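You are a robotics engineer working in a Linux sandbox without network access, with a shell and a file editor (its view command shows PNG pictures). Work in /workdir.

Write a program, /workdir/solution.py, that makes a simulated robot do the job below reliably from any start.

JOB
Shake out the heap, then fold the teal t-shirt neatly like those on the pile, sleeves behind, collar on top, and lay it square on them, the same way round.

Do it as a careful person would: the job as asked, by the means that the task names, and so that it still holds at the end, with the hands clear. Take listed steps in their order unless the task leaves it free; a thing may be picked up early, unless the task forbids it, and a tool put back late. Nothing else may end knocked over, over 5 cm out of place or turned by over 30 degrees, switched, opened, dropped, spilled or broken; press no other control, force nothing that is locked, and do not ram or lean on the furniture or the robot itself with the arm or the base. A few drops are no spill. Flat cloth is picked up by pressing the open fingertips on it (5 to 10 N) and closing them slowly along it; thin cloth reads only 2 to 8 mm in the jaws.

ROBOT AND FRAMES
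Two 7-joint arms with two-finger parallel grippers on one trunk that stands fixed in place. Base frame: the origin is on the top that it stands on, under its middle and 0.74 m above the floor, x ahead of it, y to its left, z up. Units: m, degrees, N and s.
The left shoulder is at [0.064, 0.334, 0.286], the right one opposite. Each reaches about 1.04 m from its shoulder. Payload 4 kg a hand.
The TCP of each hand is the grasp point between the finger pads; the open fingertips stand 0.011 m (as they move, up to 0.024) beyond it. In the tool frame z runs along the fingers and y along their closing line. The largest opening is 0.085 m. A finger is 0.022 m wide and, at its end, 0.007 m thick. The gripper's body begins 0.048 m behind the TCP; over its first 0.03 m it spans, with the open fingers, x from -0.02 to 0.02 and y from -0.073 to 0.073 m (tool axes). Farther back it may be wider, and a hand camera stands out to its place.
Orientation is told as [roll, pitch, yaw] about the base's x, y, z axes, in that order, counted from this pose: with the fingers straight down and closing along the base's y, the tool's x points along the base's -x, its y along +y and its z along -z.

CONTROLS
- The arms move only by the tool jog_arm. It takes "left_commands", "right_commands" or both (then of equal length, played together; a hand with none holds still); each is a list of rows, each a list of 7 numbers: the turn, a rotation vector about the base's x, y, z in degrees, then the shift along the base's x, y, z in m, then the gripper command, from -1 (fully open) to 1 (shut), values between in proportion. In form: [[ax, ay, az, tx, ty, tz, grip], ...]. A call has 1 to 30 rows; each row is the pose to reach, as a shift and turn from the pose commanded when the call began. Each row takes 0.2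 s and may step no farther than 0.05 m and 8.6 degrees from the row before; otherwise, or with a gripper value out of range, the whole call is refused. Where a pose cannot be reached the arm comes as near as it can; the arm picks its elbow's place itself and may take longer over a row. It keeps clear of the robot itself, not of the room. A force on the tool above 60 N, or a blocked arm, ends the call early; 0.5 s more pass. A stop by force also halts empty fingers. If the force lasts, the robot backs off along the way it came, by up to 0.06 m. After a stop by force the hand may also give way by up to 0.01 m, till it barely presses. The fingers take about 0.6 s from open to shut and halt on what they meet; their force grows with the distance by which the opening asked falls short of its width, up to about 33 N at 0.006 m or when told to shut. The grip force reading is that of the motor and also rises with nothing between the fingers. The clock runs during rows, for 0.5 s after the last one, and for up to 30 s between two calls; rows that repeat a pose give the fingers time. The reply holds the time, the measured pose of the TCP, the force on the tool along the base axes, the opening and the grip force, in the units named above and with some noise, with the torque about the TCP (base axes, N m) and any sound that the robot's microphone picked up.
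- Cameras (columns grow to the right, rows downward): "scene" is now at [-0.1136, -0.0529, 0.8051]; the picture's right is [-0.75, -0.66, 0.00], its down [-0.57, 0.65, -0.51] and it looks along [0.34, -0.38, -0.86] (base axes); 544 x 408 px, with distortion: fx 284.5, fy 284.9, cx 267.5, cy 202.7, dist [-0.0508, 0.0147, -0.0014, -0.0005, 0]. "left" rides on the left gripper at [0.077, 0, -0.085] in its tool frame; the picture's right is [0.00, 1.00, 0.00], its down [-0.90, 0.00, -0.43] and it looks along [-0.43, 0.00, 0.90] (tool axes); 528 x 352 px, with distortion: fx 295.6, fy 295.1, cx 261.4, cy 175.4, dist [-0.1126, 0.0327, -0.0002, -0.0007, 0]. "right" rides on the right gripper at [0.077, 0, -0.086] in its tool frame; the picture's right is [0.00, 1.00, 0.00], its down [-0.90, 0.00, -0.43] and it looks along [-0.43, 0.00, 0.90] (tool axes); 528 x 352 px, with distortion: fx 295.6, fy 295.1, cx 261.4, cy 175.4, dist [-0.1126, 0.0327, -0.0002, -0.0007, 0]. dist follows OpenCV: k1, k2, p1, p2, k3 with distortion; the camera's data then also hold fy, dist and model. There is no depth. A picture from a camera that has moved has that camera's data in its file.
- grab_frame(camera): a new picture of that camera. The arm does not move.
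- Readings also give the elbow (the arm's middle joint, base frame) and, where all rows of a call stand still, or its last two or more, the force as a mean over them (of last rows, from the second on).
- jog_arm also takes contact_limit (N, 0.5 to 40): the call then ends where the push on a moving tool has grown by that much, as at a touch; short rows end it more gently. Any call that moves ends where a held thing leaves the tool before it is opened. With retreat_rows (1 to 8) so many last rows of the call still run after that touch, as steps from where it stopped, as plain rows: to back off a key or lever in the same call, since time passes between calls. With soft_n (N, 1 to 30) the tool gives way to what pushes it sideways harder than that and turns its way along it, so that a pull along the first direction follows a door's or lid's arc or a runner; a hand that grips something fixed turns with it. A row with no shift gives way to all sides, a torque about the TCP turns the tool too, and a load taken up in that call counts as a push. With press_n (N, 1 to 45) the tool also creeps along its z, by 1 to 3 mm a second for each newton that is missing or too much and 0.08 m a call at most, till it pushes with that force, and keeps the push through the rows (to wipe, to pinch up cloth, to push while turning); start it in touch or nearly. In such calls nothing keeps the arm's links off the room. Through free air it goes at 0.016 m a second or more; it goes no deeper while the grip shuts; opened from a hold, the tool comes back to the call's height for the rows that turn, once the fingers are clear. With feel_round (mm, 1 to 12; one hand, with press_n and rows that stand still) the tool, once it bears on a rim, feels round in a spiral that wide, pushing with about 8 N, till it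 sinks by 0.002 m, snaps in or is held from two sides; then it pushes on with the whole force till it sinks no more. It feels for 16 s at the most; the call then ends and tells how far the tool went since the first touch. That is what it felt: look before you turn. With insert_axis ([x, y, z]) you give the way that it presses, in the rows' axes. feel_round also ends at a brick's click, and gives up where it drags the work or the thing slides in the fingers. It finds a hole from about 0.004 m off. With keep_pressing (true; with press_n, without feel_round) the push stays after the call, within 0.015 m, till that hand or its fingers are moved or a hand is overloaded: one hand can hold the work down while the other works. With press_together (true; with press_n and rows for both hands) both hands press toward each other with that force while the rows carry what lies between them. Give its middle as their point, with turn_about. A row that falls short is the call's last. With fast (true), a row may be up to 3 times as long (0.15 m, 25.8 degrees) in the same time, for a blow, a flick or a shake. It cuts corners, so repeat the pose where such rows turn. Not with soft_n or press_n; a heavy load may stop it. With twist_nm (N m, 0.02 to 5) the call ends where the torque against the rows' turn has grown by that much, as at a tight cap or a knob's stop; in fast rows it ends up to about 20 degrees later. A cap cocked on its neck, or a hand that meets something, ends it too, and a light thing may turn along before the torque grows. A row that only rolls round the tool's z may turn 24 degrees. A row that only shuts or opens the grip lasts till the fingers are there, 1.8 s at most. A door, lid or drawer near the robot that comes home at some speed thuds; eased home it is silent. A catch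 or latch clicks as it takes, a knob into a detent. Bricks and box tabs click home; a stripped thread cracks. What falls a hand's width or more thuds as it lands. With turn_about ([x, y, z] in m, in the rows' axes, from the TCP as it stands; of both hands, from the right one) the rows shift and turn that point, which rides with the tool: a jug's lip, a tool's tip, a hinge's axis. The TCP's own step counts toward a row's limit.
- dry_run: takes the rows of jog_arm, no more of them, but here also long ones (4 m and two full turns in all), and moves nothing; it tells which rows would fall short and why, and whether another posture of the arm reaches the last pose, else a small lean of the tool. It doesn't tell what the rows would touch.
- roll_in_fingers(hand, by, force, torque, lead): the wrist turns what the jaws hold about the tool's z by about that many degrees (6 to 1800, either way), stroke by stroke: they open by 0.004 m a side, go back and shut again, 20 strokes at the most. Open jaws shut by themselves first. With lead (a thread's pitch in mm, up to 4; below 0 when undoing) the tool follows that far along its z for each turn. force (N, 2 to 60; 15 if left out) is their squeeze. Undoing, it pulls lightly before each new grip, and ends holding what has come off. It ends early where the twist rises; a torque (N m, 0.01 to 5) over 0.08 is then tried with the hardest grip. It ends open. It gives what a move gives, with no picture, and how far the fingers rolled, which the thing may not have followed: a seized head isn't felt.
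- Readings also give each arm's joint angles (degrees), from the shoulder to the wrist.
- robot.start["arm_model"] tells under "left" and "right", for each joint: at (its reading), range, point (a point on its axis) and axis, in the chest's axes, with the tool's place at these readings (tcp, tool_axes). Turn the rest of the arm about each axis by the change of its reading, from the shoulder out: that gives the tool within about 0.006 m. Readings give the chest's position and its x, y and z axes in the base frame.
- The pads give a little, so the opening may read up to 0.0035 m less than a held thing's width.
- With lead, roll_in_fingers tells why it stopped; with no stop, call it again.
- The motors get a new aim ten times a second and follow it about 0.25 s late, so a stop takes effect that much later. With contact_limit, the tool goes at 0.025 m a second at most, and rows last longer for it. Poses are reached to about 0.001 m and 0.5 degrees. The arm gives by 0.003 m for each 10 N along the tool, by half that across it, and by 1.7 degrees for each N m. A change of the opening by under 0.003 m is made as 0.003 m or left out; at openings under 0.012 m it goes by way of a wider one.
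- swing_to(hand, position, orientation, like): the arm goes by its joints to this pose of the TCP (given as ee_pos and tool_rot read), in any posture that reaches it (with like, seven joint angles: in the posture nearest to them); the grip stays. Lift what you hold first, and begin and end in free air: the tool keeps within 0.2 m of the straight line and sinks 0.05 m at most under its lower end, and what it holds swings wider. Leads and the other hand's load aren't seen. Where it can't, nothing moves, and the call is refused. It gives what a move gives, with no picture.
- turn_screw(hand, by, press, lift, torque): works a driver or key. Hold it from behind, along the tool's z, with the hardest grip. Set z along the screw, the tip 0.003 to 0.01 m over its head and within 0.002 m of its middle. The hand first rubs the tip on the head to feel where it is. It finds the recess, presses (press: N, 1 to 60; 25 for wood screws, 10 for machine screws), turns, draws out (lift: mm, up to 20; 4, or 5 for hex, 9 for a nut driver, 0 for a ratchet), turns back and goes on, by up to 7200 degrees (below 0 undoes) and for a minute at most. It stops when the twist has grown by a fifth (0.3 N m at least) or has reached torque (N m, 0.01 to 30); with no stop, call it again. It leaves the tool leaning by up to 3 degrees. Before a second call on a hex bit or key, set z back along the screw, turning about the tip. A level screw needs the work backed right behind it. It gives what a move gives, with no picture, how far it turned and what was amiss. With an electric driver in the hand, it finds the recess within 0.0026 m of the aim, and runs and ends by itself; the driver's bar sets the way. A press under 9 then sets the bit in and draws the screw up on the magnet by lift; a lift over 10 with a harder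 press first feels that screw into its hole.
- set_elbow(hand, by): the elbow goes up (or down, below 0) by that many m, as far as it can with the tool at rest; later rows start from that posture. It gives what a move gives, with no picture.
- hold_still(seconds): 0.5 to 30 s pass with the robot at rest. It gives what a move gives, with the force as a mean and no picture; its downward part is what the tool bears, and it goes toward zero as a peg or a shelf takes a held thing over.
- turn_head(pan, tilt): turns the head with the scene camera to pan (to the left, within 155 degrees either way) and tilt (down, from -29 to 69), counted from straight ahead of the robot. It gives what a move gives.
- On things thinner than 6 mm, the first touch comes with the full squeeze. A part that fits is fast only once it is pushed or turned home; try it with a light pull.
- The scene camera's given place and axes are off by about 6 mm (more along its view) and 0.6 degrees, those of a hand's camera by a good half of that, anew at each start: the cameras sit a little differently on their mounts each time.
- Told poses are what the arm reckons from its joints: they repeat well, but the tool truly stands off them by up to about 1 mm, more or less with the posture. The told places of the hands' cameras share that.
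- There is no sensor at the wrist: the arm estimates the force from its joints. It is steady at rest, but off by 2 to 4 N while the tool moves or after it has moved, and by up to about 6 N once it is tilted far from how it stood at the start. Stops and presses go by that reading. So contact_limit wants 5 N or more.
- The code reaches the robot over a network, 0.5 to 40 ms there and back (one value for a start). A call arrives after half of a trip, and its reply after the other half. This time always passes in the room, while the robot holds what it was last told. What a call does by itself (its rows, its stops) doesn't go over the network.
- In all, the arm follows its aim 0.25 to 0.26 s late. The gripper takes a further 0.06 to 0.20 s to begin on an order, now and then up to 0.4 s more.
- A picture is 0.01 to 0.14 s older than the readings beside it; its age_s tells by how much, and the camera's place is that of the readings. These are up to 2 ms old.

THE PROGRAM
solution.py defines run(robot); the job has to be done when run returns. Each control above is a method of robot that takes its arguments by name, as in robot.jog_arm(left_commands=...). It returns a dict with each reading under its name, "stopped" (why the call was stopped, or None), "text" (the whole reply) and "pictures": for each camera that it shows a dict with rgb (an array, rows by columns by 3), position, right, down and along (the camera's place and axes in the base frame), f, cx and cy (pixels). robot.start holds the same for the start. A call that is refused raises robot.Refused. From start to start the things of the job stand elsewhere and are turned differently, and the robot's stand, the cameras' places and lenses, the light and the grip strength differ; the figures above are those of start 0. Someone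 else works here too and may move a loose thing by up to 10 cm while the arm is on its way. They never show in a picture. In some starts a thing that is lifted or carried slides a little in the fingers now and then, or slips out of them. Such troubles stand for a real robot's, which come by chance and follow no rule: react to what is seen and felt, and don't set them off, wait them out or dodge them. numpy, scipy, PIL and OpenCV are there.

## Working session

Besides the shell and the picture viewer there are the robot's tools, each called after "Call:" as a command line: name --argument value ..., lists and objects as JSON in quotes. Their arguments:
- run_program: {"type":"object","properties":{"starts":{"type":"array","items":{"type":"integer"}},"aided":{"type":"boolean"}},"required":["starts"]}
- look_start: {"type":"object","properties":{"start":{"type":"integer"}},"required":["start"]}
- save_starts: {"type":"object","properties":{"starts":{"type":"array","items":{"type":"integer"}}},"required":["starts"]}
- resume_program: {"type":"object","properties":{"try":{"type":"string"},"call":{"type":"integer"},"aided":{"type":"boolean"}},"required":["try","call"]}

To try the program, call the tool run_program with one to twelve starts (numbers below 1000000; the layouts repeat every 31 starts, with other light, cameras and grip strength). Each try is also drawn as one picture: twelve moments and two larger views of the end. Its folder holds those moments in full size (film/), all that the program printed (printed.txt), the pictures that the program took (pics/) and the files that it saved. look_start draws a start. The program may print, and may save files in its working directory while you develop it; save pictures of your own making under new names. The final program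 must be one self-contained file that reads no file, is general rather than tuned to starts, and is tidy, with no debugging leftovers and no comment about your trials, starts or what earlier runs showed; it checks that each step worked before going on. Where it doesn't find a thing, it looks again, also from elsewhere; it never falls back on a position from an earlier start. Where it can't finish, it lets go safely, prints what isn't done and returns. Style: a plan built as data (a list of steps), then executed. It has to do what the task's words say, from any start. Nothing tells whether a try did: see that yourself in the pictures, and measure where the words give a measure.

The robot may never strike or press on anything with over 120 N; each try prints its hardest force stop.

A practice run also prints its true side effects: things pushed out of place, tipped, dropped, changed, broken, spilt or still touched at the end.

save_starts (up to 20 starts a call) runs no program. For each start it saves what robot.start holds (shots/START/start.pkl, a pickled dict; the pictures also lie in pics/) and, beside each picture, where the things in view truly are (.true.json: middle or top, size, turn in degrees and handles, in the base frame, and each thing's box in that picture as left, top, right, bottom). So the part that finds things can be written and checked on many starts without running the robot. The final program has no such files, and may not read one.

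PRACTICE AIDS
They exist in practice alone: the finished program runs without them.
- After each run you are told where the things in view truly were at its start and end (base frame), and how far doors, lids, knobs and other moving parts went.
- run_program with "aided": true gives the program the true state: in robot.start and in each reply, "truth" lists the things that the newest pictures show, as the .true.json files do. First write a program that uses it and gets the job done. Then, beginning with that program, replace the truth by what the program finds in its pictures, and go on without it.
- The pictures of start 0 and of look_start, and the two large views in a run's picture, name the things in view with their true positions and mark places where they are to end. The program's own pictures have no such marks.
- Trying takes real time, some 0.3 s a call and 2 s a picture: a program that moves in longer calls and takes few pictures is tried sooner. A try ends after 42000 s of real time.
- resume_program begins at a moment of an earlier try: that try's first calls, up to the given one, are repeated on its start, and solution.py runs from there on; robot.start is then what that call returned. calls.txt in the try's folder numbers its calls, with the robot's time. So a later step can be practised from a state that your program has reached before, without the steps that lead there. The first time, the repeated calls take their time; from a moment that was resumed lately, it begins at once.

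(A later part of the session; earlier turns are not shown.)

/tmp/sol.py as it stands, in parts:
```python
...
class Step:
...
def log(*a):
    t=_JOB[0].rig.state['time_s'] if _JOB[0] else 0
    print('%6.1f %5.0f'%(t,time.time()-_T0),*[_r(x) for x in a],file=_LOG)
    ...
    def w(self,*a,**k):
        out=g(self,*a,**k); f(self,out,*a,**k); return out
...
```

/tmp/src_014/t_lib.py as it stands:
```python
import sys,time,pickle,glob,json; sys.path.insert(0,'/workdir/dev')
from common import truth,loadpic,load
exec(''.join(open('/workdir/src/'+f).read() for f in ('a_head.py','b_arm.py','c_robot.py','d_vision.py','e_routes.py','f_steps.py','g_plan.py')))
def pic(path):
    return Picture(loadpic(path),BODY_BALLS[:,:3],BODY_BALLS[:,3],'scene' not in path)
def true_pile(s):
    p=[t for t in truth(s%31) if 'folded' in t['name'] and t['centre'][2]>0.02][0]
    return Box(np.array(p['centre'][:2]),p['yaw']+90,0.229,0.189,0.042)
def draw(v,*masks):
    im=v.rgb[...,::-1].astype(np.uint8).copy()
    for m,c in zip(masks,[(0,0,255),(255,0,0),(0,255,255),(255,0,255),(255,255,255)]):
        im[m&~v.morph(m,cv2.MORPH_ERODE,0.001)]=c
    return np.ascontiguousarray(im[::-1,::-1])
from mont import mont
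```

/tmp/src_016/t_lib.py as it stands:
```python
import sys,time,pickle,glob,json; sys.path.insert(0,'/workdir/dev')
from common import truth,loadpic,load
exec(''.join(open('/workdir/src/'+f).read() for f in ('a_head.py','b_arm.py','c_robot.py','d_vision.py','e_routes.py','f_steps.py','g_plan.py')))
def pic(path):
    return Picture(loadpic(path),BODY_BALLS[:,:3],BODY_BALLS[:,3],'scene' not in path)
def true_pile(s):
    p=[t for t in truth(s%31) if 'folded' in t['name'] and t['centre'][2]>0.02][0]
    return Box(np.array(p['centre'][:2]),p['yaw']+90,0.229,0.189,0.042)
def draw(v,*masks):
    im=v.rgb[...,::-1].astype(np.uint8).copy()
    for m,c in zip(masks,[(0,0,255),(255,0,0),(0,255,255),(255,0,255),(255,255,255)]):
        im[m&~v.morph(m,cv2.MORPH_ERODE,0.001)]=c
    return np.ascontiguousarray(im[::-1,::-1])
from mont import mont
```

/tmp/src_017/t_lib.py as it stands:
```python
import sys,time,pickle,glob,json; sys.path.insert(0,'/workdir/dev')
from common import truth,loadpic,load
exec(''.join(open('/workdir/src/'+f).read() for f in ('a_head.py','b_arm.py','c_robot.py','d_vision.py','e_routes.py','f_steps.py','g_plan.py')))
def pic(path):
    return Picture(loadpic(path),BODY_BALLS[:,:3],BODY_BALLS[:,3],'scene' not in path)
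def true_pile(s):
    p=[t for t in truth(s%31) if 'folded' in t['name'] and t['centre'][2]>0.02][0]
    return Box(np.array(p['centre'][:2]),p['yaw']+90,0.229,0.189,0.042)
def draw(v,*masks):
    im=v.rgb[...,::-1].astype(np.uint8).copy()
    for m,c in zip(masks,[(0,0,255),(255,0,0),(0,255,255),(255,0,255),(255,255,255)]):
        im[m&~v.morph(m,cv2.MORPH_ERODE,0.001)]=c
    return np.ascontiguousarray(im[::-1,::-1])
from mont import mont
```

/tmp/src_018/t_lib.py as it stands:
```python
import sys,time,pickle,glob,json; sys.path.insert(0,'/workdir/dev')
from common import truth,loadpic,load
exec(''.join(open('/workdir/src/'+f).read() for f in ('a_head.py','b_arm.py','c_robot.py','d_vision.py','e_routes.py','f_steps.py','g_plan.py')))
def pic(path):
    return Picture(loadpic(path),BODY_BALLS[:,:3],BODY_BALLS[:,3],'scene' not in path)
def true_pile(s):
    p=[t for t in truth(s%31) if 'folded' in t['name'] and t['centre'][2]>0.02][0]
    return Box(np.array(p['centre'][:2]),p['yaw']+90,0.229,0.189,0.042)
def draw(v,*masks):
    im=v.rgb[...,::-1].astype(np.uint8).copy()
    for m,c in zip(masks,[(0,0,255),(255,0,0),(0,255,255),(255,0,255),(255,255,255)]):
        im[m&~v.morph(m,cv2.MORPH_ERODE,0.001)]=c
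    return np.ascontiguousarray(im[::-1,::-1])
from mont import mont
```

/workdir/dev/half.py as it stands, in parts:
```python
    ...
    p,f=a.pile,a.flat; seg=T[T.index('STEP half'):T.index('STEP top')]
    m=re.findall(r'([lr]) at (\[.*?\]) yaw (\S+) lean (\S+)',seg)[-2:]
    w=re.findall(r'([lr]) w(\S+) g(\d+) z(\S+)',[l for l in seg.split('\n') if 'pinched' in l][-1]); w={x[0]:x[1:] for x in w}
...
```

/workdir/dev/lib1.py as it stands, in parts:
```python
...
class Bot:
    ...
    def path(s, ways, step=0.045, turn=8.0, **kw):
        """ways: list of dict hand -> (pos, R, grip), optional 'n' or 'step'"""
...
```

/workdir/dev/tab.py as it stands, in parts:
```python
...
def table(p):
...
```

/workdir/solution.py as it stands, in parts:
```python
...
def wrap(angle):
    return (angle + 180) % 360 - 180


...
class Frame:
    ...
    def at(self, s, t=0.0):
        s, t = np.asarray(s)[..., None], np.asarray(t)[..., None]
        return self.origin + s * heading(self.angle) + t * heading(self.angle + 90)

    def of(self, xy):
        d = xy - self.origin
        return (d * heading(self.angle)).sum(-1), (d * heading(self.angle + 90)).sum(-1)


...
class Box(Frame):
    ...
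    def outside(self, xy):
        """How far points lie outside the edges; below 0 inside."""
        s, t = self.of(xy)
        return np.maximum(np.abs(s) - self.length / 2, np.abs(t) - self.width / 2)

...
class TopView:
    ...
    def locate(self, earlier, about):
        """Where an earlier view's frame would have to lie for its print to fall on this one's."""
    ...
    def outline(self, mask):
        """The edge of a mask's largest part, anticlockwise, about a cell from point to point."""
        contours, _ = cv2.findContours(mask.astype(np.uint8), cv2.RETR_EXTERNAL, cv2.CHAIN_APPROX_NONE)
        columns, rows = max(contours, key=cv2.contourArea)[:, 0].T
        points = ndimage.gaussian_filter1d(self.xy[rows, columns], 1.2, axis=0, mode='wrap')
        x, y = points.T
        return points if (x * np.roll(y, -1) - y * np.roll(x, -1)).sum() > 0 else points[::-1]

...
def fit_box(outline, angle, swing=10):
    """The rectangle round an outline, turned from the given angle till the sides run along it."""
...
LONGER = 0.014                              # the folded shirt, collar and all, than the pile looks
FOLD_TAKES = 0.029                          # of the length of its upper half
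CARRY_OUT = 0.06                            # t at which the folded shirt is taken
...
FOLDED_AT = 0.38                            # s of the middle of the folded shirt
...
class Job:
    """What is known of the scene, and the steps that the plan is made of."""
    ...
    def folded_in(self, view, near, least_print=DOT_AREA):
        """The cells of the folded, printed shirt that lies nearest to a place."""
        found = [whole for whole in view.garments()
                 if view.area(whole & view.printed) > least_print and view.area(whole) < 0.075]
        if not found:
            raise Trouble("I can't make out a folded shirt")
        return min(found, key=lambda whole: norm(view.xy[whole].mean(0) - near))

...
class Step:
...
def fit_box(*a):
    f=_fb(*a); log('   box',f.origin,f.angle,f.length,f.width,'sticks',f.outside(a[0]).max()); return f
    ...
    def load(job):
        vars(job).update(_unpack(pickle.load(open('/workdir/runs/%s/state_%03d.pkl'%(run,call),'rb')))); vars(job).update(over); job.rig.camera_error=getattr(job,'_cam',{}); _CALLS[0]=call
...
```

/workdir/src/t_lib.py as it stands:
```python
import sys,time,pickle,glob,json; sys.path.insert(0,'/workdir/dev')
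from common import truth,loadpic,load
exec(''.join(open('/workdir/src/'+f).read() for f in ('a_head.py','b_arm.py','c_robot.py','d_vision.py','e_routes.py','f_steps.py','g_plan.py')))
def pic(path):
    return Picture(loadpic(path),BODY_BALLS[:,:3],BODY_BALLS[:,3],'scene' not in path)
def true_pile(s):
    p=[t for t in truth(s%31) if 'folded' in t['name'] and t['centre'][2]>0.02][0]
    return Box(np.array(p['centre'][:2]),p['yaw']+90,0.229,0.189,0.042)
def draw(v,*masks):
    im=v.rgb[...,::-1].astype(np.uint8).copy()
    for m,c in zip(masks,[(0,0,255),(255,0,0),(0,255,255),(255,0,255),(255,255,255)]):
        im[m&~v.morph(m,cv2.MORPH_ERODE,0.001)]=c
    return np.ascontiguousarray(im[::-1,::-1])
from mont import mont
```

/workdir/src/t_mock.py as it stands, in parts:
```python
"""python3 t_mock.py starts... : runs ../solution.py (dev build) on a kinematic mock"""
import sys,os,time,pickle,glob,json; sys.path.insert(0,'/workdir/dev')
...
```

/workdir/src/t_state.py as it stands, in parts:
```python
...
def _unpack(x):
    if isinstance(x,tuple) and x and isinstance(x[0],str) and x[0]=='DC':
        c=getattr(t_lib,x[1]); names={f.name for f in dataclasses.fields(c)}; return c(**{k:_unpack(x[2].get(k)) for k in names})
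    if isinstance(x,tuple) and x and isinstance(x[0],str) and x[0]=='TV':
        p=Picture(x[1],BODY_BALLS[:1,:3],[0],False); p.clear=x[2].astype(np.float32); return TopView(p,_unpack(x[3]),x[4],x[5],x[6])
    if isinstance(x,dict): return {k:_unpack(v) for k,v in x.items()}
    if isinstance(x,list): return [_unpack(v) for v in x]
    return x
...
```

View /workdir/pics/v.png

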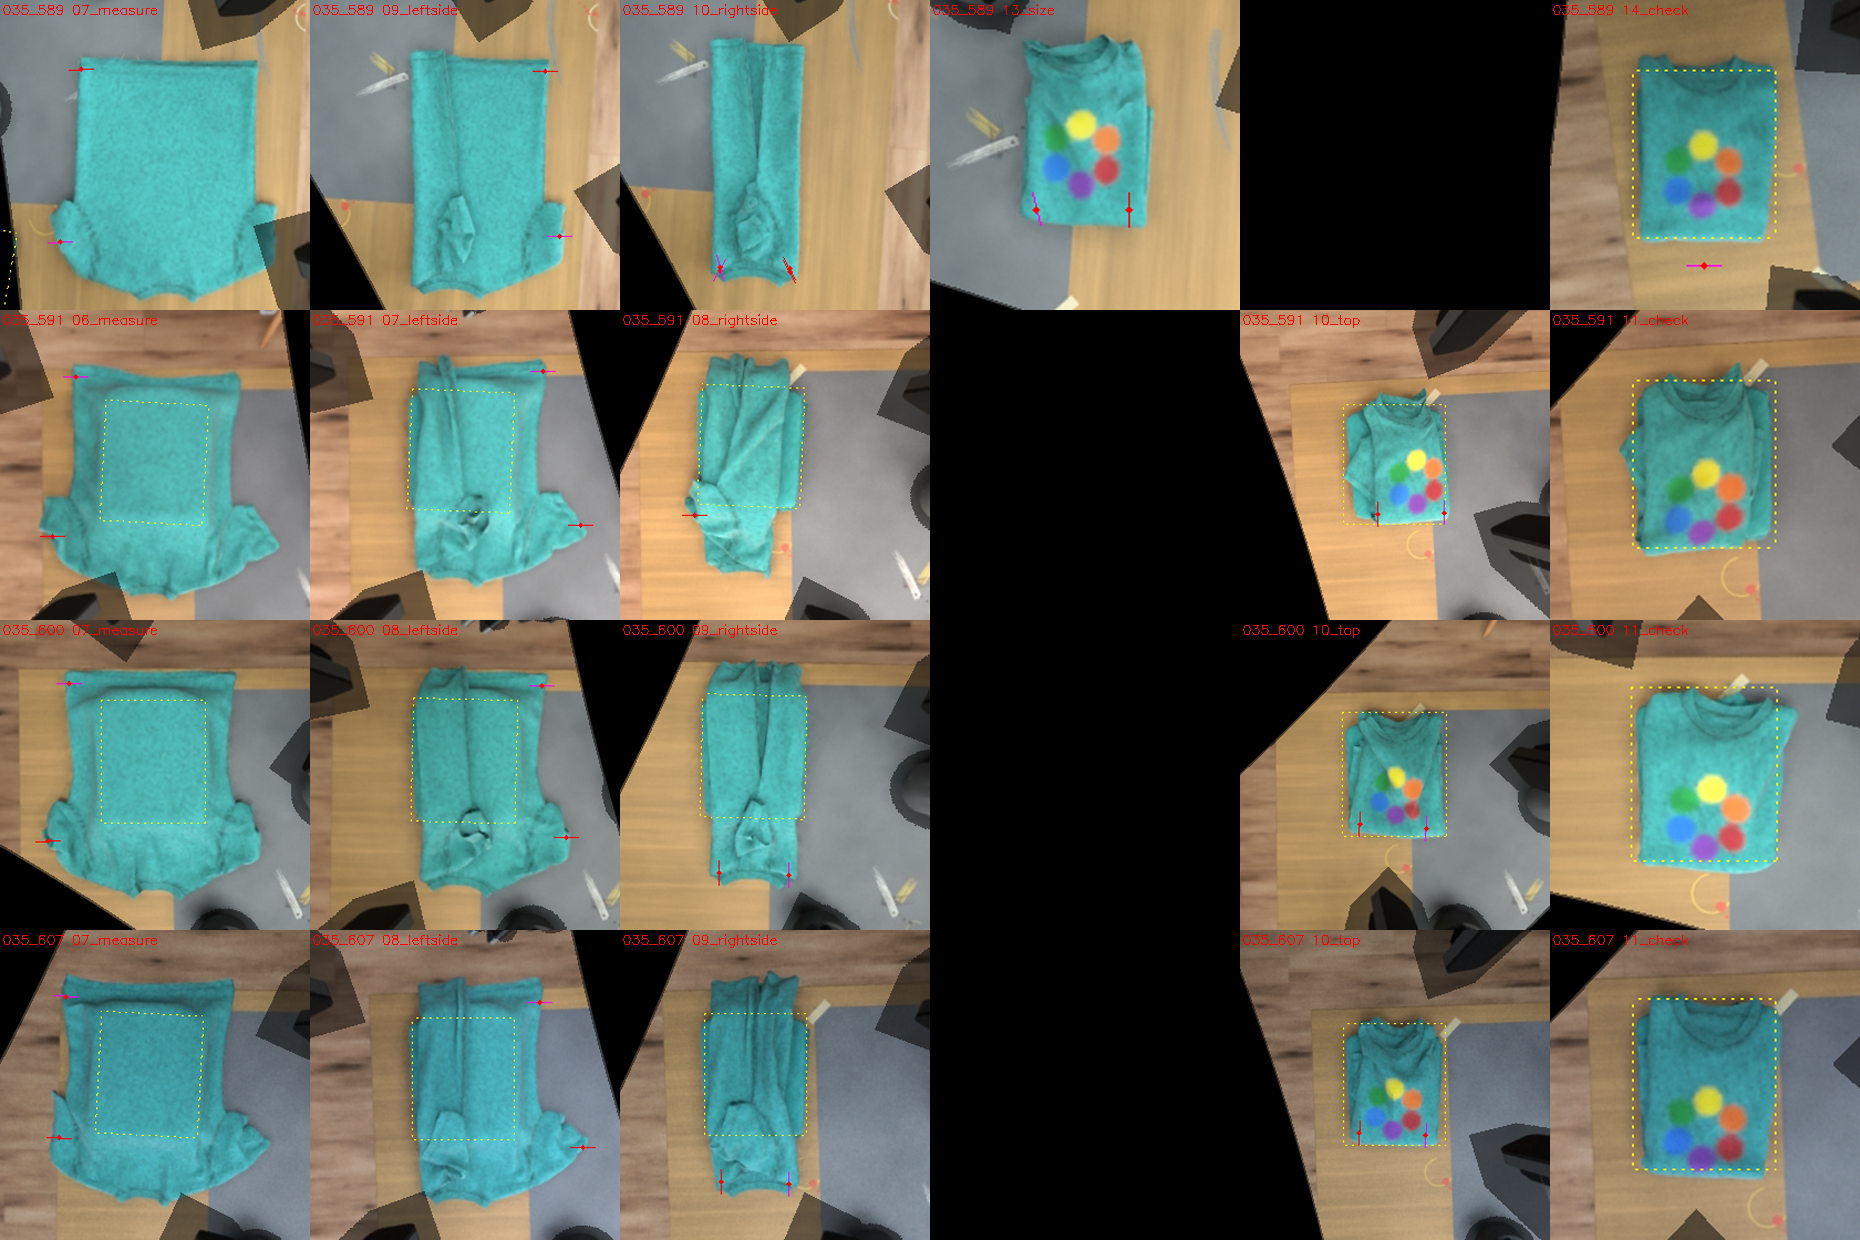

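```bash
cd /workdir; cat > dev/grips.py <<'E'
import glob,re,collections
st=collections.defaultdict(lambda:collections.Counter())
for f in sorted(glob.glob('/workdir/runs/0[23][0-9]_*/log.txt')):
    if int(f.split('/')[3][:3])<24: continue
    step=None
    for l in open(f):
        m=re.search(r'STEP (.*) after',l)
        if m: step=m[1]
        g=[int(x) for x in re.findall(r' g(\d+) ',l)]; w=[float(x) for x in re.findall(r' w([\d.]+) ',l)]
        if 'pinched' in l:
            st[step]['n']+=1; st[step]['weak']+=any(a<12 and b<0.02 for a,b in zip(g,w))
            if step in('shake','spread','half') and any(a<12 and b<0.02 for a,b in zip(g,w)): print(f.split('/')[3],step,l[13:].strip())
        if 'regrip' in l: st[step]['regrip']+=1
        if 'caught no' in l: st[step]['miss']+=1
        if 'slipped' in l or 'leaves the tool' in l or 'left the' in l: st[step]['slip']+=1; print('   SLIP',f.split('/')[3],step,l[13:150].strip())
for k,v in st.items(): print(k,dict(v))
E
python3 dev/grips.py
```

```text
024_start262 half pinched l w0.0015 g31 z0.028 F[1.4, 0.2, 7.0] r w0.0033 g8 z0.030 F[-3.6, -0.2, 1.2]
024_start268 shake pinched l w0.0053 g38 z0.028 F[-1.3, 1.7, 6.8] r w0.0049 g11 z0.027 F[-0.9, -0.9, 2.3]
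024_start274 spread pinched l w0.0029 g34 z0.026 F[-0.7, 2.8, 7.1] r w0.0035 g7 z0.027 F[-1.5, 1.3, 3.0]
024_start274 shake pinched l w0.0035 g10 z0.055 F[-0.6, 2.5, -0.2] r w0.0041 g34 z0.028 F[-0.4, 1.1, -1.8]
   SLIP 024_start274 shake TROUBLE the shirt slipped out as it was drawn taut -> shake l w0.0003 g0 z0.433 F[-0.7, 2.4, -0.8] r w0.0041 g34 z0.435 F[-0.9, 0.7, -1.5
024_start274 spread pinched l w0.0049 g10 z0.028 F[0.3, 1.8, 2.3] r w0.0041 g12 z0.026 F[-4.1, 1.6, 6.3]
025_start285 spread pinched l w0.0038 g10 z0.029 F[-0.3, -0.1, 0.9] r w0.0029 g10 z0.028 F[-0.1, 1.5, -0.3]
025_start290 spread pinched l w0.0040 g6 z0.027 F[0.5, -0.5, 0.7] r w0.0028 g31 z0.027 F[-1.2, -1.6, 7.1]
025_start295 half pinched l w0.0037 g24 z0.028 F[-1.2, 2.8, 7.0] r w0.0025 g11 z0.030 F[1.3, -1.5, 2.6]
027_start312 half pinched l w0.0038 g7 z0.030 F[-0.6, -0.3, 2.6] r w0.0048 g20 z0.028 F[-1.7, 0.2, 6.9]
027_start316 spread pinched l w0.0039 g10 z0.027 F[-0.9, 0.8, 0.9] r w0.0023 g28 z0.026 F[2.5, 0.6, 5.9]
027_start325 shake pinched l w0.0044 g32 z0.025 F[-0.5, -0.3, 7.4] r w0.0044 g11 z0.032 F[-1.6, -1.5, 4.7]
027_start326 half pinched l w0.0035 g7 z0.031 F[1.6, -0.8, 1.2] r w0.0043 g12 z0.029 F[-0.6, -0.3, 2.4]
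028_start341 spread pinched l w0.0029 g25 z0.027 F[0.8, 1.7, 6.4] r w0.0038 g9 z0.027 F[0.7, -0.4, -1.2]
028_start341 half pinched l w0.0035 g25 z0.029 F[0.3, 0.7, 8.5] r w0.0032 g7 z0.030 F[0.3, 1.1, -0.1]
028_start344 half pinched l w0.0027 g36 z0.029 F[0.2, -0.4, 8.0] r w0.0065 g8 z0.030 F[1.1, -1.1, 0.4]
   SLIP 028_start349 shake TROUBLE the shirt slipped out as it was drawn taut -> shake l w0.0000 g18 z0.431 F[-0.2, -1.1, 0.7] r w0.0035 g22 z0.430 F[0.1, 0.5, 0.6]
   SLIP 028_start357 unfold STOP jog_arm stopped in row 4 (left hand): the held thing left the tool; the commanded pose is now the measured one
   SLIP 028_start357 unfold TROUBLE the shirt slipped out as it was drawn taut -> shake l w0.0000 g34 z0.460 F[1.2, 1.9, -0.7] r w0.0036 g42 z0.463 F[-0.7, 0.9, -2.3
028_start370 shake pinched l w0.0044 g9 z0.025 F[0.5, -0.6, 4.1] r w0.0044 g35 z0.029 F[1.0, 1.4, 7.0]
029_start375 shake pinched l w0.0041 g10 z0.070 F[-0.6, -1.3, 0.9] r w0.0032 g31 z0.069 F[2.9, 1.1, 8.2]
029_start387 shake pinched l w0.0044 g7 z0.028 F[2.4, 1.9, 2.7] r w0.0052 g29 z0.030 F[0.6, 2.3, 2.1]
029_start388 shake pinched l w0.0040 g8 z0.033 F[-1.4, -2.6, 1.4] r w0.0015 g23 z0.026 F[-0.3, -3.4, 6.4]
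029_start388 spread pinched l w0.0044 g23 z0.029 F[-0.8, 0.0, 7.1] r w0.0029 g3 z0.029 F[1.4, 0.7, 0.2]
029_start388 shake pinched l w0.0024 g6 z0.029 F[-2.6, -2.5, 2.2] r w0.0040 g20 z0.027 F[0.6, -1.6, 6.7]
029_start401 half pinched l w0.0040 g6 z0.030 F[0.9, -0.6, 4.7] r w0.0032 g21 z0.028 F[3.2, 2.5, 6.2]
   SLIP 030_start419 unfold STOP jog_arm stopped in row 6 (right hand): the held thing left the tool; the commanded pose is now the measured one
   SLIP 030_start419 unfold TROUBLE the shirt slipped out as it was drawn taut -> shake l w0.0044 g20 z0.464 F[-1.2, -2.2, 1.3] r w0.0000 g16 z0.465 F[-0.7, 1.0, 0.6
030_start419 shake pinched l w0.0032 g9 z0.028 F[-0.4, -1.7, 1.9] r w0.0029 g4 z0.055 F[-1.4, -0.4, -0.3]
   SLIP 030_start419 shake TROUBLE the shirt slipped out as it was drawn taut -> shake l w0.0029 g9 z0.434 F[-0.6, -2.6, 0.6] r w0.0000 g16 z0.435 F[-0.7, -2.2, -0.
   SLIP 030_start419 shake STOP jog_arm stopped in row 10 (left hand): the held thing left the tool; the commanded pose is now the measured one
030_start423 half pinched l w0.0032 g10 z0.031 F[-0.1, -0.4, 1.9] r w0.0037 g40 z0.030 F[-0.3, -0.4, 0.5]
031_start437 spread pinched l w0.0040 g6 z0.028 F[0.0, -0.2, 0.6] r w0.0028 g28 z0.028 F[1.2, 2.2, 7.4]
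031_start450 shake pinched l w0.0031 g6 z0.032 F[-0.2, -0.7, 0.5] r w0.0036 g36 z0.028 F[1.0, -0.1, 2.1]
031_start456 spread pinched l w0.0033 g26 z0.027 F[1.6, 0.0, 7.0] r w0.0040 g9 z0.027 F[-1.4, -0.4, 1.3]
031_start456 half pinched l w0.0040 g10 z0.032 F[-0.2, -0.9, 2.9] r w0.0033 g22 z0.029 F[0.5, 2.3, 7.5]
031_start481 shake pinched l w0.0041 g44 z0.030 F[1.5, -1.1, 6.2] r w0.0044 g11 z0.029 F[-0.2, -0.9, -1.7]
032_start497 spread pinched l w0.0032 g35 z0.027 F[-2.6, 0.2, 7.4] r w0.0032 g10 z0.028 F[-1.1, -0.9, -0.4]
032_start501 half pinched l w0.0032 g5 z0.029 F[-1.5, -0.3, -0.7] r w0.0032 g20 z0.029 F[-0.5, 1.9, 7.0]
032_start502 half pinched l w0.0035 g7 z0.031 F[0.9, 1.1, 0.5] r w0.0041 g34 z0.032 F[-0.6, 1.5, 0.6]
032_start515 spread pinched l w0.0040 g8 z0.027 F[0.3, -0.9, 0.8] r w0.0037 g24 z0.027 F[0.7, -1.1, 6.8]
032_start515 half pinched l w0.0047 g8 z0.029 F[1.0, -1.4, 3.5] r w0.0031 g24 z0.028 F[-0.5, 3.4, 6.3]
032_start516 half pinched l w0.0027 g4 z0.030 F[-1.5, 2.0, 0.4] r w0.0040 g8 z0.031 F[-0.4, -1.1, 0.4]
032_start522 shake pinched l w0.0040 g11 z0.029 F[1.0, 0.2, 0.1] r w0.0040 g28 z0.027 F[1.7, -2.2, 7.5]
033_start536 spread pinched l w0.0032 g7 z0.029 F[0.7, -1.4, 0.2] r w0.0032 g26 z0.026 F[-0.1, 0.3, 6.3]
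033_start551 half pinched l w0.0032 g8 z0.029 F[-0.6, -0.3, 0.6] r w0.0045 g26 z0.028 F[0.6, 1.3, 7.0]
033_start552 spread pinched l w0.0036 g6 z0.028 F[0.9, -1.5, -0.8] r w0.0027 g24 z0.026 F[0.6, 0.1, 8.3]
033_start554 half pinched l w0.0029 g11 z0.031 F[1.2, -1.9, 2.7] r w0.0023 g45 z0.029 F[0.0, 1.5, 7.3]
034_start559 spread pinched l w0.0028 g5 z0.029 F[-1.5, -1.0, -1.0] r w0.0028 g23 z0.026 F[-2.0, -0.2, 7.2]
034_start579 shake pinched l w0.0064 g11 z0.031 F[0.8, -0.1, 1.1] r w0.0038 g21 z0.027 F[0.4, 0.3, 7.4]
034_start579 spread pinched l w0.0038 g20 z0.026 F[0.2, 1.7, 7.2] r w0.0032 g3 z0.029 F[-1.6, -0.2, 2.3]
035_start591 shake pinched l w0.0055 g18 z0.029 F[-1.3, 0.0, 6.9] r w0.0040 g9 z0.031 F[-2.0, -1.8, 2.0]
   SLIP 035_start591 trim STOP jog_arm stopped in row 5 (left hand): the held thing left the tool; the commanded pose is now the measured one
035_start605 shake pinched l w0.0041 g11 z0.032 F[0.3, -1.7, -0.9] r w0.0037 g6 z0.026 F[1.0, -0.2, -0.1]
   SLIP 035_start605 shake TROUBLE the shirt slipped out as it was shaken -> shake l w0.0037 g11 z0.355 F[-0.2, -1.0, 0.4] r w0.0000 g22 z0.355 F[-1.6, -0.8, 1.3]
035_start614 spread pinched l w0.0027 g35 z0.027 F[0.2, 1.3, 6.6] r w0.0031 g4 z0.028 F[0.5, 1.0, 1.0]
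035_start615 shake pinched l w0.0040 g11 z0.029 F[2.2, -1.6, -1.2] r w0.0040 g42 z0.028 F[1.0, 0.2, 7.3]
shake {'n': 179, 'weak': 16, 'regrip': 93, 'slip': 5, 'miss': 10}
spread {'n': 170, 'weak': 16, 'regrip': 30, 'miss': 12}
left side {'n': 139, 'weak': 36, 'miss': 7}
right side {'n': 137, 'weak': 18, 'miss': 11}
half {'n': 135, 'weak': 15, 'regrip': 49, 'miss': 4}
stack {'n': 159, 'weak': 18}
trim {'n': 9, 'weak': 1, 'miss': 4, 'slip': 1}
unfold {'n': 15, 'weak': 3, 'regrip': 6, 'miss': 3, 'slip': 4}
unstack {'n': 4, 'weak': 1, 'miss': 4}
```

```bash
cd /workdir; cat dev/flare4.py dev/ends.py; cd src; PYTHONPATH=.:../dev:$PYTHONPATH python3 ../dev/ends.py '035_*' '034_*' 2>&1 | tail -40
```

```text
"""shoulder and fold widths before and after the first carry"""
from t_state import *
from t_state import _unpack
G={}
for d in sorted(sum([glob.glob('/workdir/runs/'+g) for g in sys.argv[1:]],[])):
    T=open(d+'/log.txt').read(); r=os.path.basename(d); lay=int(r.split('start')[1])%31
    m=re.search(r'STEP check.*?STEP \S+ after call (\d+)',T,re.S)
    try:
        a=state(r,'stack'); b=Job.__new__(Job); vars(b).update(_unpack(pickle.load(open(d+'/state_%03d.pkl'%int(m[1]),'rb'))))
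        def prof(J,f):
            v=J.view; s,t=f.of(v.outline(J.folded_in(v,f.origin))); s=s-s.min()
            return [1000*np.ptp(t[np.abs(s-x)<0.02]) for x in (0.03,0.08,0.13,0.18)]
        A,B=prof(a,a.folded),prof(b,b.pile)
    except Exception as e: continue
    kind='B' if a.on_pile else 'D' if lay==14 else 'F' if wrap(a.pile.angle-a.folded.angle)<0 else 'K'
    line=re.findall(r'outline s \S+ \S+ (.*)',T[:m.start()])[-1]; S=np.array([[abs(float(x)) for x in w.split(':')[1].split('/')] for w in line.split()]).sum(1)[[4,3,2,1]]
    if not r.startswith('032'): G.setdefault(kind,[]).append(np.r_[S,A,B])
    print(kind,r.replace('start',''),'L%2d'%lay,S,np.round(A),np.round(B))
for k,v in G.items(): print(k,len(v),np.nanmedian(v,0).round(),np.nanstd(v,0).round())
"""table folds: size before the carry, edges after it (against the measured pile)"""
from t_state import *
from t_state import _unpack
G={}
for d in sorted(sum([glob.glob('/workdir/runs/'+g) for g in sys.argv[1:]],[])):
    r=os.path.basename(d); lay=int(r.split('start')[1])%31
    try:
        T=open(d+'/log.txt').read()
        m=re.search(r'STEP check.*?STEP \S+ after call (\d+)',T,re.S)
        a=state(r,'stack'); b=Job.__new__(Job); vars(b).update(_unpack(pickle.load(open(d+'/state_%03d.pkl'%int(m[1]),'rb'))))
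        v=b.view; s,t=b.pile.of(v.outline(b.folded_in(v,b.pile.origin))); res=eval(re.search(r'RESULT (.*)',T)[1])
    except Exception as e: continue
    kind='B' if a.on_pile else 'D' if lay==14 else 'F' if wrap(a.pile.angle-a.folded.angle)<0 else 'K'
    H=T[:T.index('STEP stack')]; H=H[H.rindex('STEP half'):]; w=re.search(r'pinched l w(\S+) .*? r w(\S+)',H); strip=float(re.search(r'outline s \S+ (\S+)',H)[1])
    pr=a.view.locate(a.pile_view,a.folded)[0]
    row=1000*np.array([a.pile.length,a.pile.width,strip,float(w[1]),float(w[2]),a.folded.length,a.folded.of(pr.origin)[0]+a.folded.length/2,s.min(),s.max(),res[1]-s.min(),t[s>0].max(),t[s>0].min(),t[s<-0.07].max(),t[s<-0.07].min(),res[2],res[3]/1000]); G.setdefault(kind,[]).append(row)
    print(kind,r.replace('start',''),'L%2d'%lay,'pile %3.0f %3.0f strip %3.0f w %3.1f %3.1f len %3.0f pr %3.0f | s %4.0f %3.0f pr %3.0f sh %3.0f %4.0f fold %3.0f %4.0f aside %3.0f turn %2.0f'%tuple(row))
np.set_printoptions(linewidth=200,suppress=True)
for k,v in G.items(): print(k+'~',len(v),np.median(v,0).round(),'\n'+k+'~ sd',np.std(v,0).round())
B 034_559 L 1 pile 222 188 strip 416 w 4.3 4.1 len 236 pr 118 | s -120 103 pr 111 sh  94 -118 fold  84 -108 aside   6 turn -1
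B 034_562 L 4 pile 221 186 strip 408 w 3.5 4.0 len 235 pr 128 | s -120 119 pr 128 sh  90  -96 fold  96  -82 aside   2 turn -6
F 034_563 L 5 pile 220 186 strip 439 w 3.5 3.2 len 235 pr 132 | s -120 124 pr 133 sh 116  -88 fold 100  -80 aside   4 turn  0
F 034_565 L 7 pile 217 182 strip 427 w 2.1 3.2 len 231 pr 126 | s -120 102 pr 116 sh  96  -96 fold  81  -88 aside  -8 turn  0
F 034_566 L 8 pile 221 185 strip 442 w 2.7 3.2 len 243 pr 135 | s -130 106 pr 124 sh 106  -98 fold  92  -92 aside  -1 turn -7
F 034_570 L12 pile 220 186 strip 438 w 3.6 3.2 len 215 pr 116 | s -110 106 pr 109 sh 112  -88 fold  96  -81 aside   6 turn  0
F 034_571 L13 pile 218 183 strip 440 w 1.9 3.8 len 241 pr 125 | s -126 104 pr 114 sh 108  -96 fold  83  -85 aside -10 turn -4
K 034_577 L19 pile 215 183 strip 434 w 3.6 3.2 len 223 pr 139 | s -110 108 pr 124 sh  90  -90 fold  82  -78 aside  -2 turn -6
B 034_579 L21 pile 215 180 strip 415 w 3.2 3.8 len 229 pr 118 | s -108 109 pr 110 sh  98  -84 fold  80  -80 aside  12 turn  7
F 034_585 L27 pile 218 185 strip 438 w 3.6 4.4 len 219 pr 132 | s -114 112 pr 114 sh 102 -108 fold  84  -88 aside   6 turn  3
K 034_586 L28 pile 216 185 strip 438 w 2.7 3.2 len 238 pr 139 | s -116 112 pr 129 sh  86  -98 fold  80  -84 aside  -4 turn  0
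K 034_587 L29 pile 218 185 strip 439 w 2.9 3.5 len 239 pr 143 | s -119 110 pr 133 sh  90  -90 fold  88  -81 aside  -4 turn -2
K 035_589 L 0 pile 218 184 strip 445 w 4.6 4.9 len 242 pr 155 | s -110 124 pr 144 sh  86  -94 fold  82  -81 aside  -4 turn -2
B 035_591 L 2 pile 217 185 strip 398 w 2.9 3.3 len 231 pr 142 | s -116 123 pr 128 sh 106  -86 fold  86  -86 aside  -4 turn -1
B 035_592 L 3 pile 220 186 strip 407 w 2.4 4.4 len 234 pr 121 | s -122 100 pr 114 sh  88  -92 fold  82  -82 aside   6 turn -3
B 035_595 L 6 pile 220 186 strip 397 w 3.9 3.6 len 236 pr 130 | s -112 111 pr 116 sh  90 -100 fold  89  -88 aside   2 turn -1
B 035_600 L11 pile 222 188 strip 407 w 2.8 2.4 len 239 pr 138 | s -126 109 pr 131 sh  86 -120 fold  82  -94 aside -17 turn -9
K 035_604 L15 pile 218 186 strip 443 w 3.2 3.6 len 240 pr 148 | s -123 114 pr 137 sh 100  -88 fold  94  -80 aside  14 turn  4
F 035_606 L17 pile 222 189 strip 437 w 2.3 3.6 len 234 pr 133 | s -122 110 pr 120 sh 104  -96 fold  86  -88 aside  -8 turn -3
B 035_607 L18 pile 220 184 strip 400 w 3.2 2.4 len 234 pr 129 | s -120 113 pr 124 sh  86 -100 fold  78  -82 aside -10 turn -7
F 035_614 L25 pile 220 184 strip 446 w 3.1 3.7 len 231 pr 131 | s -126 105 pr 120 sh 108  -90 fold  88  -80 aside   5 turn -2
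B 035_615 L26 pile 219 185 strip 400 w 4.0 4.8 len 233 pr 137 | s -120 114 pr 130 sh  98  -88 fold  86  -82 aside  10 turn  2
B~ 9 [ 220.  186.  407.    3.    4.  234.  129. -120.  111.  124.   90.  -96.   84.  -82.    2.   -1.] 
B~ sd [ 2.  2.  7.  1.  1.  3.  8.  5.  7.  8.  6. 12.  5.  8.  9.  5.]
F~ 8 [ 220.  185.  438.    3.    3.  233.  132. -121.  106.  118.  107.  -96.   87.  -86.    2.   -1.] 
F~ sd [2. 2. 5. 1. 0. 9. 6. 6. 6. 7. 6. 6. 6. 4. 6. 3.]
K~ 5 [ 218.  185.  439.    3.    4.  239.  143. -116.  112.  133.   90.  -90.   82.  -81.   -4.   -2.] 
K~ sd [1. 1. 4. 1. 1. 7. 6. 5. 6. 7. 5. 4. 5. 2. 7. 3.]
```

```bash
cd /workdir; cat > dev/sleeveB.py <<'E'
import glob,re
rows=[]
for f in sorted(glob.glob('/workdir/runs/03[0-9]_*/log.txt')):
    s=int(f.split('start')[1].split('/')[0]); L=s%31
    if L not in (1,2,3,4,6,11,16,18,21,26): continue
    T=open(f).read()
    def out(step,n=0):
        m=re.search(r'STEP %s after.*?outline s \S+ \S+ (.*?)\n'%step,T,re.S)
        return dict(x.split(':') for x in m[1].split()) if m else None
    a,b,c=out('measure'),out('left side'),out('right side')
    if not c: continue
    r=re.findall(r'RESULT (.*)',T)
    rows.append((float(a['0.12'].split('/')[0]),f.split('/')[3],L,a['0.12'],a['0.18'],'|',b['0.06'],b['0.12'],'|',c['0.03'],c['0.06'],c['0.12'],c['0.40'],r[:1]))
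for r in sorted(rows): print(*r[1:])
E
python3 dev/sleeveB.py
```

```text
031_start450 16 -228/164 -177/174 | -165/83 -229/108 | -66/85 -71/85 -63/113 -69/66 ['(0.018, 0.018, 0.0, 1.0, 0.163)']
031_start452 18 -228/166 -141/167 | -166/76 -228/90 | -77/72 -73/73 -75/93 -85/80 ['(0.006, 0.002, 0.008, -6.0, 0.167)']
032_start517 21 -227/194 -184/176 | -178/80 -232/nan | -54/76 -58/84 nan/103 -78/82 ['(0.023, 0.002, 0.014, 5.0, 0.153)']
031_start481 16 -225/152 -178/149 | -169/79 -227/96 | -66/74 -68/82 nan/106 -78/60 ['(0.014, 0.002, -0.01, -3.0, 0.125)']
030_start405 2 -223/204 -139/186 | -164/82 -220/78 | -70/60 -70/82 nan/nan -88/76 ['(0.004, 0.004, 0.0, 1.0, 0.105)']
032_start522 26 -223/185 -178/166 | -170/90 -222/99 | -65/81 -67/93 nan/104 -86/80 ['(0.042, 0.01, -0.002, -2.0, 0.18)']
035_start607 18 -222/166 -142/169 | -169/77 -223/nan | -72/69 -76/74 nan/nan -76/76 ['(0.01, 0.004, -0.01, -7.0, 0.138)']
030_start421 18 -216/172 -132/162 | -172/72 -222/nan | -68/74 -66/76 nan/nan -79/75 ['(0.007, 0.008, -0.008, 0.0, 0.167)']
030_start419 16 -215/204 -184/194 | -149/80 -214/79 | -67/53 -83/80 -77/83 -91/86 ['(0.021, 0.04, -0.024, -7.0, 0.129)']
035_start591 2 -214/200 -141/189 | -168/80 -214/78 | -34/72 -38/80 -41/106 -63/70 ['(0.014, 0.012, -0.004, -1.0, 0.122)']
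035_start592 3 -214/212 -143/195 | -185/83 -215/78 | -77/66 -70/78 -60/79 -71/74 ['(0.012, -0.008, 0.006, -3.0, 0.123)']
035_start615 26 -213/214 -153/173 | -153/86 -209/nan | -75/78 -78/82 -78/nan -76/70 ['(0.01, 0.01, 0.01, 2.0, 0.115)']
034_start562 4 -211/193 -141/190 | -164/82 -210/78 | -80/75 -81/79 -70/81 -79/82 ['(0.009, 0.008, 0.002, -6.0, 0.123)']
035_start595 6 -210/200 -137/174 | -164/92 -208/83 | -68/70 -78/92 nan/90 -77/84 ['(0.007, 0.004, 0.002, -1.0, 0.098)']
030_start406 3 -209/196 -144/182 | -172/76 -209/78 | -70/75 -72/80 -66/84 -32/73 ['(0.022, -0.007, 0.027, 13.0, 0.133)']
030_start409 6 -209/196 -167/181 | -158/80 -207/76 | -71/78 -78/80 nan/78 -74/55 ['(0.007, 0.002, 0.006, -3.0, 0.103)']
032_start502 6 -208/211 -142/186 | -171/77 -211/85 | -51/65 -65/75 nan/94 -80/85 ['(0.017, 0.0, -0.006, -6.0, 0.155)']
031_start437 3 -207/215 -140/197 | -178/74 -206/76 | -70/64 -73/72 -70/78 -75/70 ['(0.008, -0.012, 0.022, 4.0, 0.142)']
031_start460 26 -205/195 -162/141 | -144/93 -208/nan | -76/82 -85/94 nan/nan -83/72 ['(0.011, -0.014, 0.008, 1.0, 0.124)']
030_start429 26 -204/197 -156/171 | -140/94 -206/90 | -79/83 -78/93 -78/91 -92/90 ['(0.017, -0.006, 0.01, 0.0, 0.127)']
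031_start468 3 -204/211 -134/197 | -155/85 -204/80 | -78/66 -86/85 nan/83 -79/76 ['(0.023, -0.002, 0.014, 2.0, 0.13)']
030_start404 1 -203/210 -133/193 | -195/83 -202/nan | -74/81 -76/82 nan/nan -82/80 ['(0.013, 0.004, 0.002, -3.0, 0.125)']
034_start579 21 -203/192 -123/174 | -164/89 -203/nan | -70/85 -65/93 -57/nan -70/76 ['(0.008, 0.002, 0.012, 7.0, 0.117)']
030_start424 21 -197/214 -125/204 | -164/82 -196/86 | -76/79 -77/81 nan/nan -89/119 ['(0.023, 0.008, 0.012, 0.0, 0.169)']
030_start407 4 -195/202 -140/186 | -155/75 -195/nan | -67/72 -75/75 nan/nan -81/84 ['(0.006, 0.004, -0.004, -4.0, 0.129)']
032_start497 1 -195/203 -149/180 | -153/87 -197/nan | -58/59 -72/90 nan/nan -75/85 ['(0.012, 0.001, -0.004, 0.0, 0.116)']
031_start455 21 -193/214 -136/190 | -131/79 -193/73 | -70/69 -71/79 -69/77 -65/47 ['(-0.001, 0.001, 0.006, 1.0, 0.171)']
030_start414 11 -187/207 -148/196 | -185/80 -184/76 | -75/81 -73/81 -74/81 -81/86 ['(0.005, 0.012, 0.004, 1.0, 0.125)']
034_start559 1 -186/177 -143/151 | -147/89 -189/83 | -80/64 -83/88 -85/86 -85/78 ['(0.024, -0.009, 0.006, -1.0, 0.215)']
035_start600 11 -184/204 -143/183 | -168/81 -185/78 | -73/76 -74/80 -72/78 -80/76 ['(0.026, 0.005, -0.017, -9.0, 0.15)']
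```

```bash
cd /workdir; cat > dev/prfit.py <<'E'
"""top-layer length after the half fold against the route's leans"""
from t_state import *
import t_lib
rows=[]
for d in sorted(sum([glob.glob('/workdir/runs/'+g) for g in sys.argv[1:]],[])):
    r=os.path.basename(d); lay=int(r.split('start')[1])%31
    try:
        T=open(d+'/log.txt').read(); S=open(d+'/solution.py').read()
        m=re.search(r'STEP size.*?STEP \S+ after call (\d+)',T,re.S)
        a=Job.__new__(Job); vars(a).update(t_state_unpack(d,int(m[1]))) if 0 else vars(a).update(__import__('t_state')._unpack(pickle.load(open(d+'/state_%03d.pkl'%int(m[1]),'rb'))))
        v=a.view; o=v.outline(a.folded_in(v,a.flat.at(FOLDED_AT))); box=fit_box(o,a.flat.angle)
    except Exception as e: continue
    kind='D' if lay==14 else 'F' if wrap(a.pile.angle-box.angle)<0 else 'K'
    H=T[:m.start()]; H=H[H.rindex('STEP half'):]; w=re.search(r'pinched l w(\S+) .*? r w(\S+)',H); strip=float(re.search(r'outline s \S+ (\S+)',H)[1])
    route=re.search(r'route (.*)',H)[1]
    takes=float(re.search(r'FOLD_TAKES = (\S+)',S)[1]) if 'FOLD_TAKES' in S else np.nan
    pr=v.locate(a.pile_view,box)[0]
    fold=a.flat.of(box.at(-box.length/2))[0]
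    print(kind,r.replace('start',''),'L%2d'%lay,'aim %3.0f fold at %3.0f strip %3.0f w %3.1f %3.1f len %3.0f pr %3.0f  pr-aim %4.0f prS-2aim %4.0f over %3.0f'%tuple(1000*np.array([a.pile.length+LONGER+takes,fold,strip,float(w[1]),float(w[2]),box.length,box.of(pr.origin)[0]+box.length/2,box.of(pr.origin)[0]+box.length/2-(a.pile.length+LONGER+takes),a.flat.of(pr.origin)[0]-2*(a.pile.length+LONGER+takes),a.table.outside(o).max()])),'regrip' in H,re.findall(r'lean (\S+)',route),route.split()[0])
E
cd src; PYTHONPATH=.:../dev:$PYTHONPATH python3 ../dev/prfit.py '029_*' '031_*' '033_*' '034_*' '035_*' | sort
```

```text
D 029_386 L14 aim 255 fold at 284 strip 438 w 3.6 4.0 len 221 pr 123  pr-aim -132 prS-2aim -104 over -25 True ['0/0', '6/11'] 7.0
D 035_603 L14 aim 264 fold at 304 strip 436 w 3.3 4.1 len 229 pr 120  pr-aim -143 prS-2aim -101 over  40 True ['0/0', '6/22'] 4.9
F 029_377 L 5 aim 255 fold at 289 strip 440 w 1.9 4.3 len 230 pr 125  pr-aim -130 prS-2aim  -98 over -24 False ['0/11', '6/22'] 6.5
F 029_381 L 9 aim 258 fold at 297 strip 441 w 3.2 3.2 len 233 pr 133  pr-aim -125 prS-2aim  -86 over -30 False ['6/11', '6/11'] 11.4
F 031_442 L 8 aim 256 fold at 284 strip 446 w 4.2 4.2 len 236 pr 132  pr-aim -124 prS-2aim  -98 over -15 False ['0/11', '6/11'] 10.6
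F 031_443 L 9 aim 255 fold at 280 strip 442 w 3.6 3.6 len 233 pr 139  pr-aim -116 prS-2aim  -91 over -24 False ['6/11', '0/11'] 21.3
F 031_444 L10 aim 258 fold at 305 strip 448 w 4.2 4.2 len 212 pr 116  pr-aim -141 prS-2aim  -95 over  -6 False ['6/11', '6/11'] 10.9
F 031_454 L20 aim 257 fold at 286 strip 444 w 2.9 4.0 len 215 pr 120  pr-aim -137 prS-2aim -107 over -38 False ['6/11', '6/11'] 11.5
F 031_456 L22 aim 257 fold at 290 strip 436 w 4.0 3.3 len 224 pr 122  pr-aim -135 prS-2aim -102 over -100 True ['6/11', '12/12'] 9.2
F 033_534 L 7 aim 256 fold at 286 strip 440 w 3.2 3.7 len 233 pr 130  pr-aim -126 prS-2aim  -96 over  -9 False ['0/11', '6/11'] 10.0
F 033_535 L 8 aim 260 fold at 297 strip 443 w 2.8 3.5 len 231 pr 128  pr-aim -132 prS-2aim  -95 over -21 False ['0/11', '6/11'] 10.5
F 033_537 L10 aim 254 fold at 290 strip 433 w 2.5 3.1 len 226 pr 117  pr-aim -137 prS-2aim -102 over -10 False ['6/11', '6/11'] 10.4
F 033_539 L12 aim 259 fold at 301 strip 437 w 3.2 3.2 len 232 pr 135  pr-aim -124 prS-2aim  -84 over -97 True ['6/11', '12/22'] 9.3
F 033_540 L13 aim 259 fold at 286 strip 442 w 4.3 3.5 len 214 pr 130  pr-aim -129 prS-2aim -102 over -108 False ['6/22', '30/30'] 11.2
F 033_544 L17 aim 255 fold at 287 strip 425 w 3.9 3.9 len 229 pr 129  pr-aim -126 prS-2aim  -94 over -68 True ['0/11', '6/11'] 6.3
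F 033_547 L20 aim 258 fold at 289 strip 447 w 3.2 4.0 len 228 pr 127  pr-aim -131 prS-2aim -100 over -36 True ['6/11', '6/11'] 11.9
F 033_550 L23 aim 257 fold at 290 strip 434 w 2.9 4.0 len 215 pr 120  pr-aim -137 prS-2aim -104 over -12 False ['6/11', '0/11'] 9.7
F 033_551 L24 aim 258 fold at 291 strip 442 w 3.2 4.5 len 225 pr 125  pr-aim -133 prS-2aim -102 over -74 True ['0/11', '6/11'] 8.6
F 033_552 L25 aim 258 fold at 279 strip 444 w 3.3 4.5 len 237 pr 129  pr-aim -130 prS-2aim -110 over -15 False ['0/11', '6/11'] 10.3
F 033_554 L27 aim 259 fold at 281 strip 451 w 2.9 2.3 len 233 pr 120  pr-aim -139 prS-2aim -117 over -81 True ['0/11', '6/22'] 8.0
F 034_563 L 5 aim 259 fold at 288 strip 439 w 3.5 3.2 len 235 pr 132  pr-aim -127 prS-2aim  -96 over  -6 True ['6/11', '0/35'] 5.8
F 034_565 L 7 aim 256 fold at 291 strip 427 w 2.1 3.2 len 231 pr 126  pr-aim -129 prS-2aim  -94 over  -8 False ['0/11', '6/11'] 9.8
F 034_566 L 8 aim 260 fold at 289 strip 442 w 2.7 3.2 len 243 pr 135  pr-aim -125 prS-2aim  -99 over -19 False ['6/11', '6/11'] 11.7
F 034_570 L12 aim 259 fold at 296 strip 439 w 1.7 3.2 len 222 pr 118  pr-aim -141 prS-2aim -107 over -100 False ['6/11', '6/11'] 9.7
F 034_571 L13 aim 257 fold at 285 strip 440 w 1.9 3.8 len 241 pr 125  pr-aim -132 prS-2aim -105 over -60 True ['6/11', '0/22'] 10.2
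F 034_585 L27 aim 257 fold at 289 strip 438 w 3.6 4.4 len 219 pr 132  pr-aim -125 prS-2aim  -97 over -70 False ['0/11', '6/22'] 6.3
F 035_606 L17 aim 265 fold at 295 strip 437 w 2.3 3.6 len 234 pr 133  pr-aim -132 prS-2aim -102 over -92 False ['0/11', '6/22'] 11.7
F 035_614 L25 aim 263 fold at 293 strip 446 w 3.1 3.7 len 231 pr 131  pr-aim -131 prS-2aim -101 over  -9 False ['6/11', '6/11'] 10.2
K 029_372 L 0 aim 254 fold at 306 strip 433 w 4.3 4.3 len 226 pr 142  pr-aim -112 prS-2aim  -62 over -190 True ['0/35', '18/24'] 12.9
K 029_387 L15 aim 254 fold at 305 strip 444 w 2.2 3.7 len 234 pr 135  pr-aim -119 prS-2aim  -70 over -203 False ['6/35', '6/22'] 11.0
K 029_391 L19 aim 259 fold at 303 strip 445 w 3.2 2.1 len 243 pr 144  pr-aim -115 prS-2aim  -72 over -200 False ['0/22', '24/24'] 18.3
K 029_400 L28 aim 252 fold at 299 strip 443 w 4.1 3.2 len 224 pr 138  pr-aim -113 prS-2aim  -68 over -232 True ['6/22', '6/22'] 10.1
K 029_401 L29 aim 256 fold at 305 strip 434 w 4.0 3.2 len 250 pr 153  pr-aim -103 prS-2aim  -54 over -176 True ['0/11', '30/35'] 30.4
K 029_402 L30 aim 257 fold at 297 strip 436 w 3.5 2.9 len 247 pr 149  pr-aim -107 prS-2aim  -68 over -222 False ['6/22', '6/22'] 7.1
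K 033_536 L 9 aim 258 fold at 284 strip 450 w 4.4 4.4 len 225 pr 137  pr-aim -121 prS-2aim  -96 over -192 True ['24/35', '6/11'] 18.3
K 034_577 L19 aim 254 fold at 288 strip 439 w 3.2 3.6 len 254 pr 152  pr-aim -102 prS-2aim  -69 over -233 False ['0/22', '12/18'] 9.5
K 034_586 L28 aim 255 fold at 295 strip 438 w 2.7 3.2 len 238 pr 138  pr-aim -117 prS-2aim  -78 over -242 False ['0/35', '12/35'] 15.1
K 034_587 L29 aim 257 fold at 286 strip 439 w 2.9 3.5 len 239 pr 143  pr-aim -114 prS-2aim  -87 over -113 False ['12/12', '30/35'] 30.3
K 035_589 L 0 aim 261 fold at 288 strip 445 w 4.6 4.9 len 242 pr 153  pr-aim -107 prS-2aim  -79 over -158 False ['12/12', '24/50'] 19.3
K 035_604 L15 aim 261 fold at 302 strip 443 w 3.2 3.6 len 240 pr 148  pr-aim -113 prS-2aim  -71 over -204 False ['0/22', '12/12'] 8.3
```

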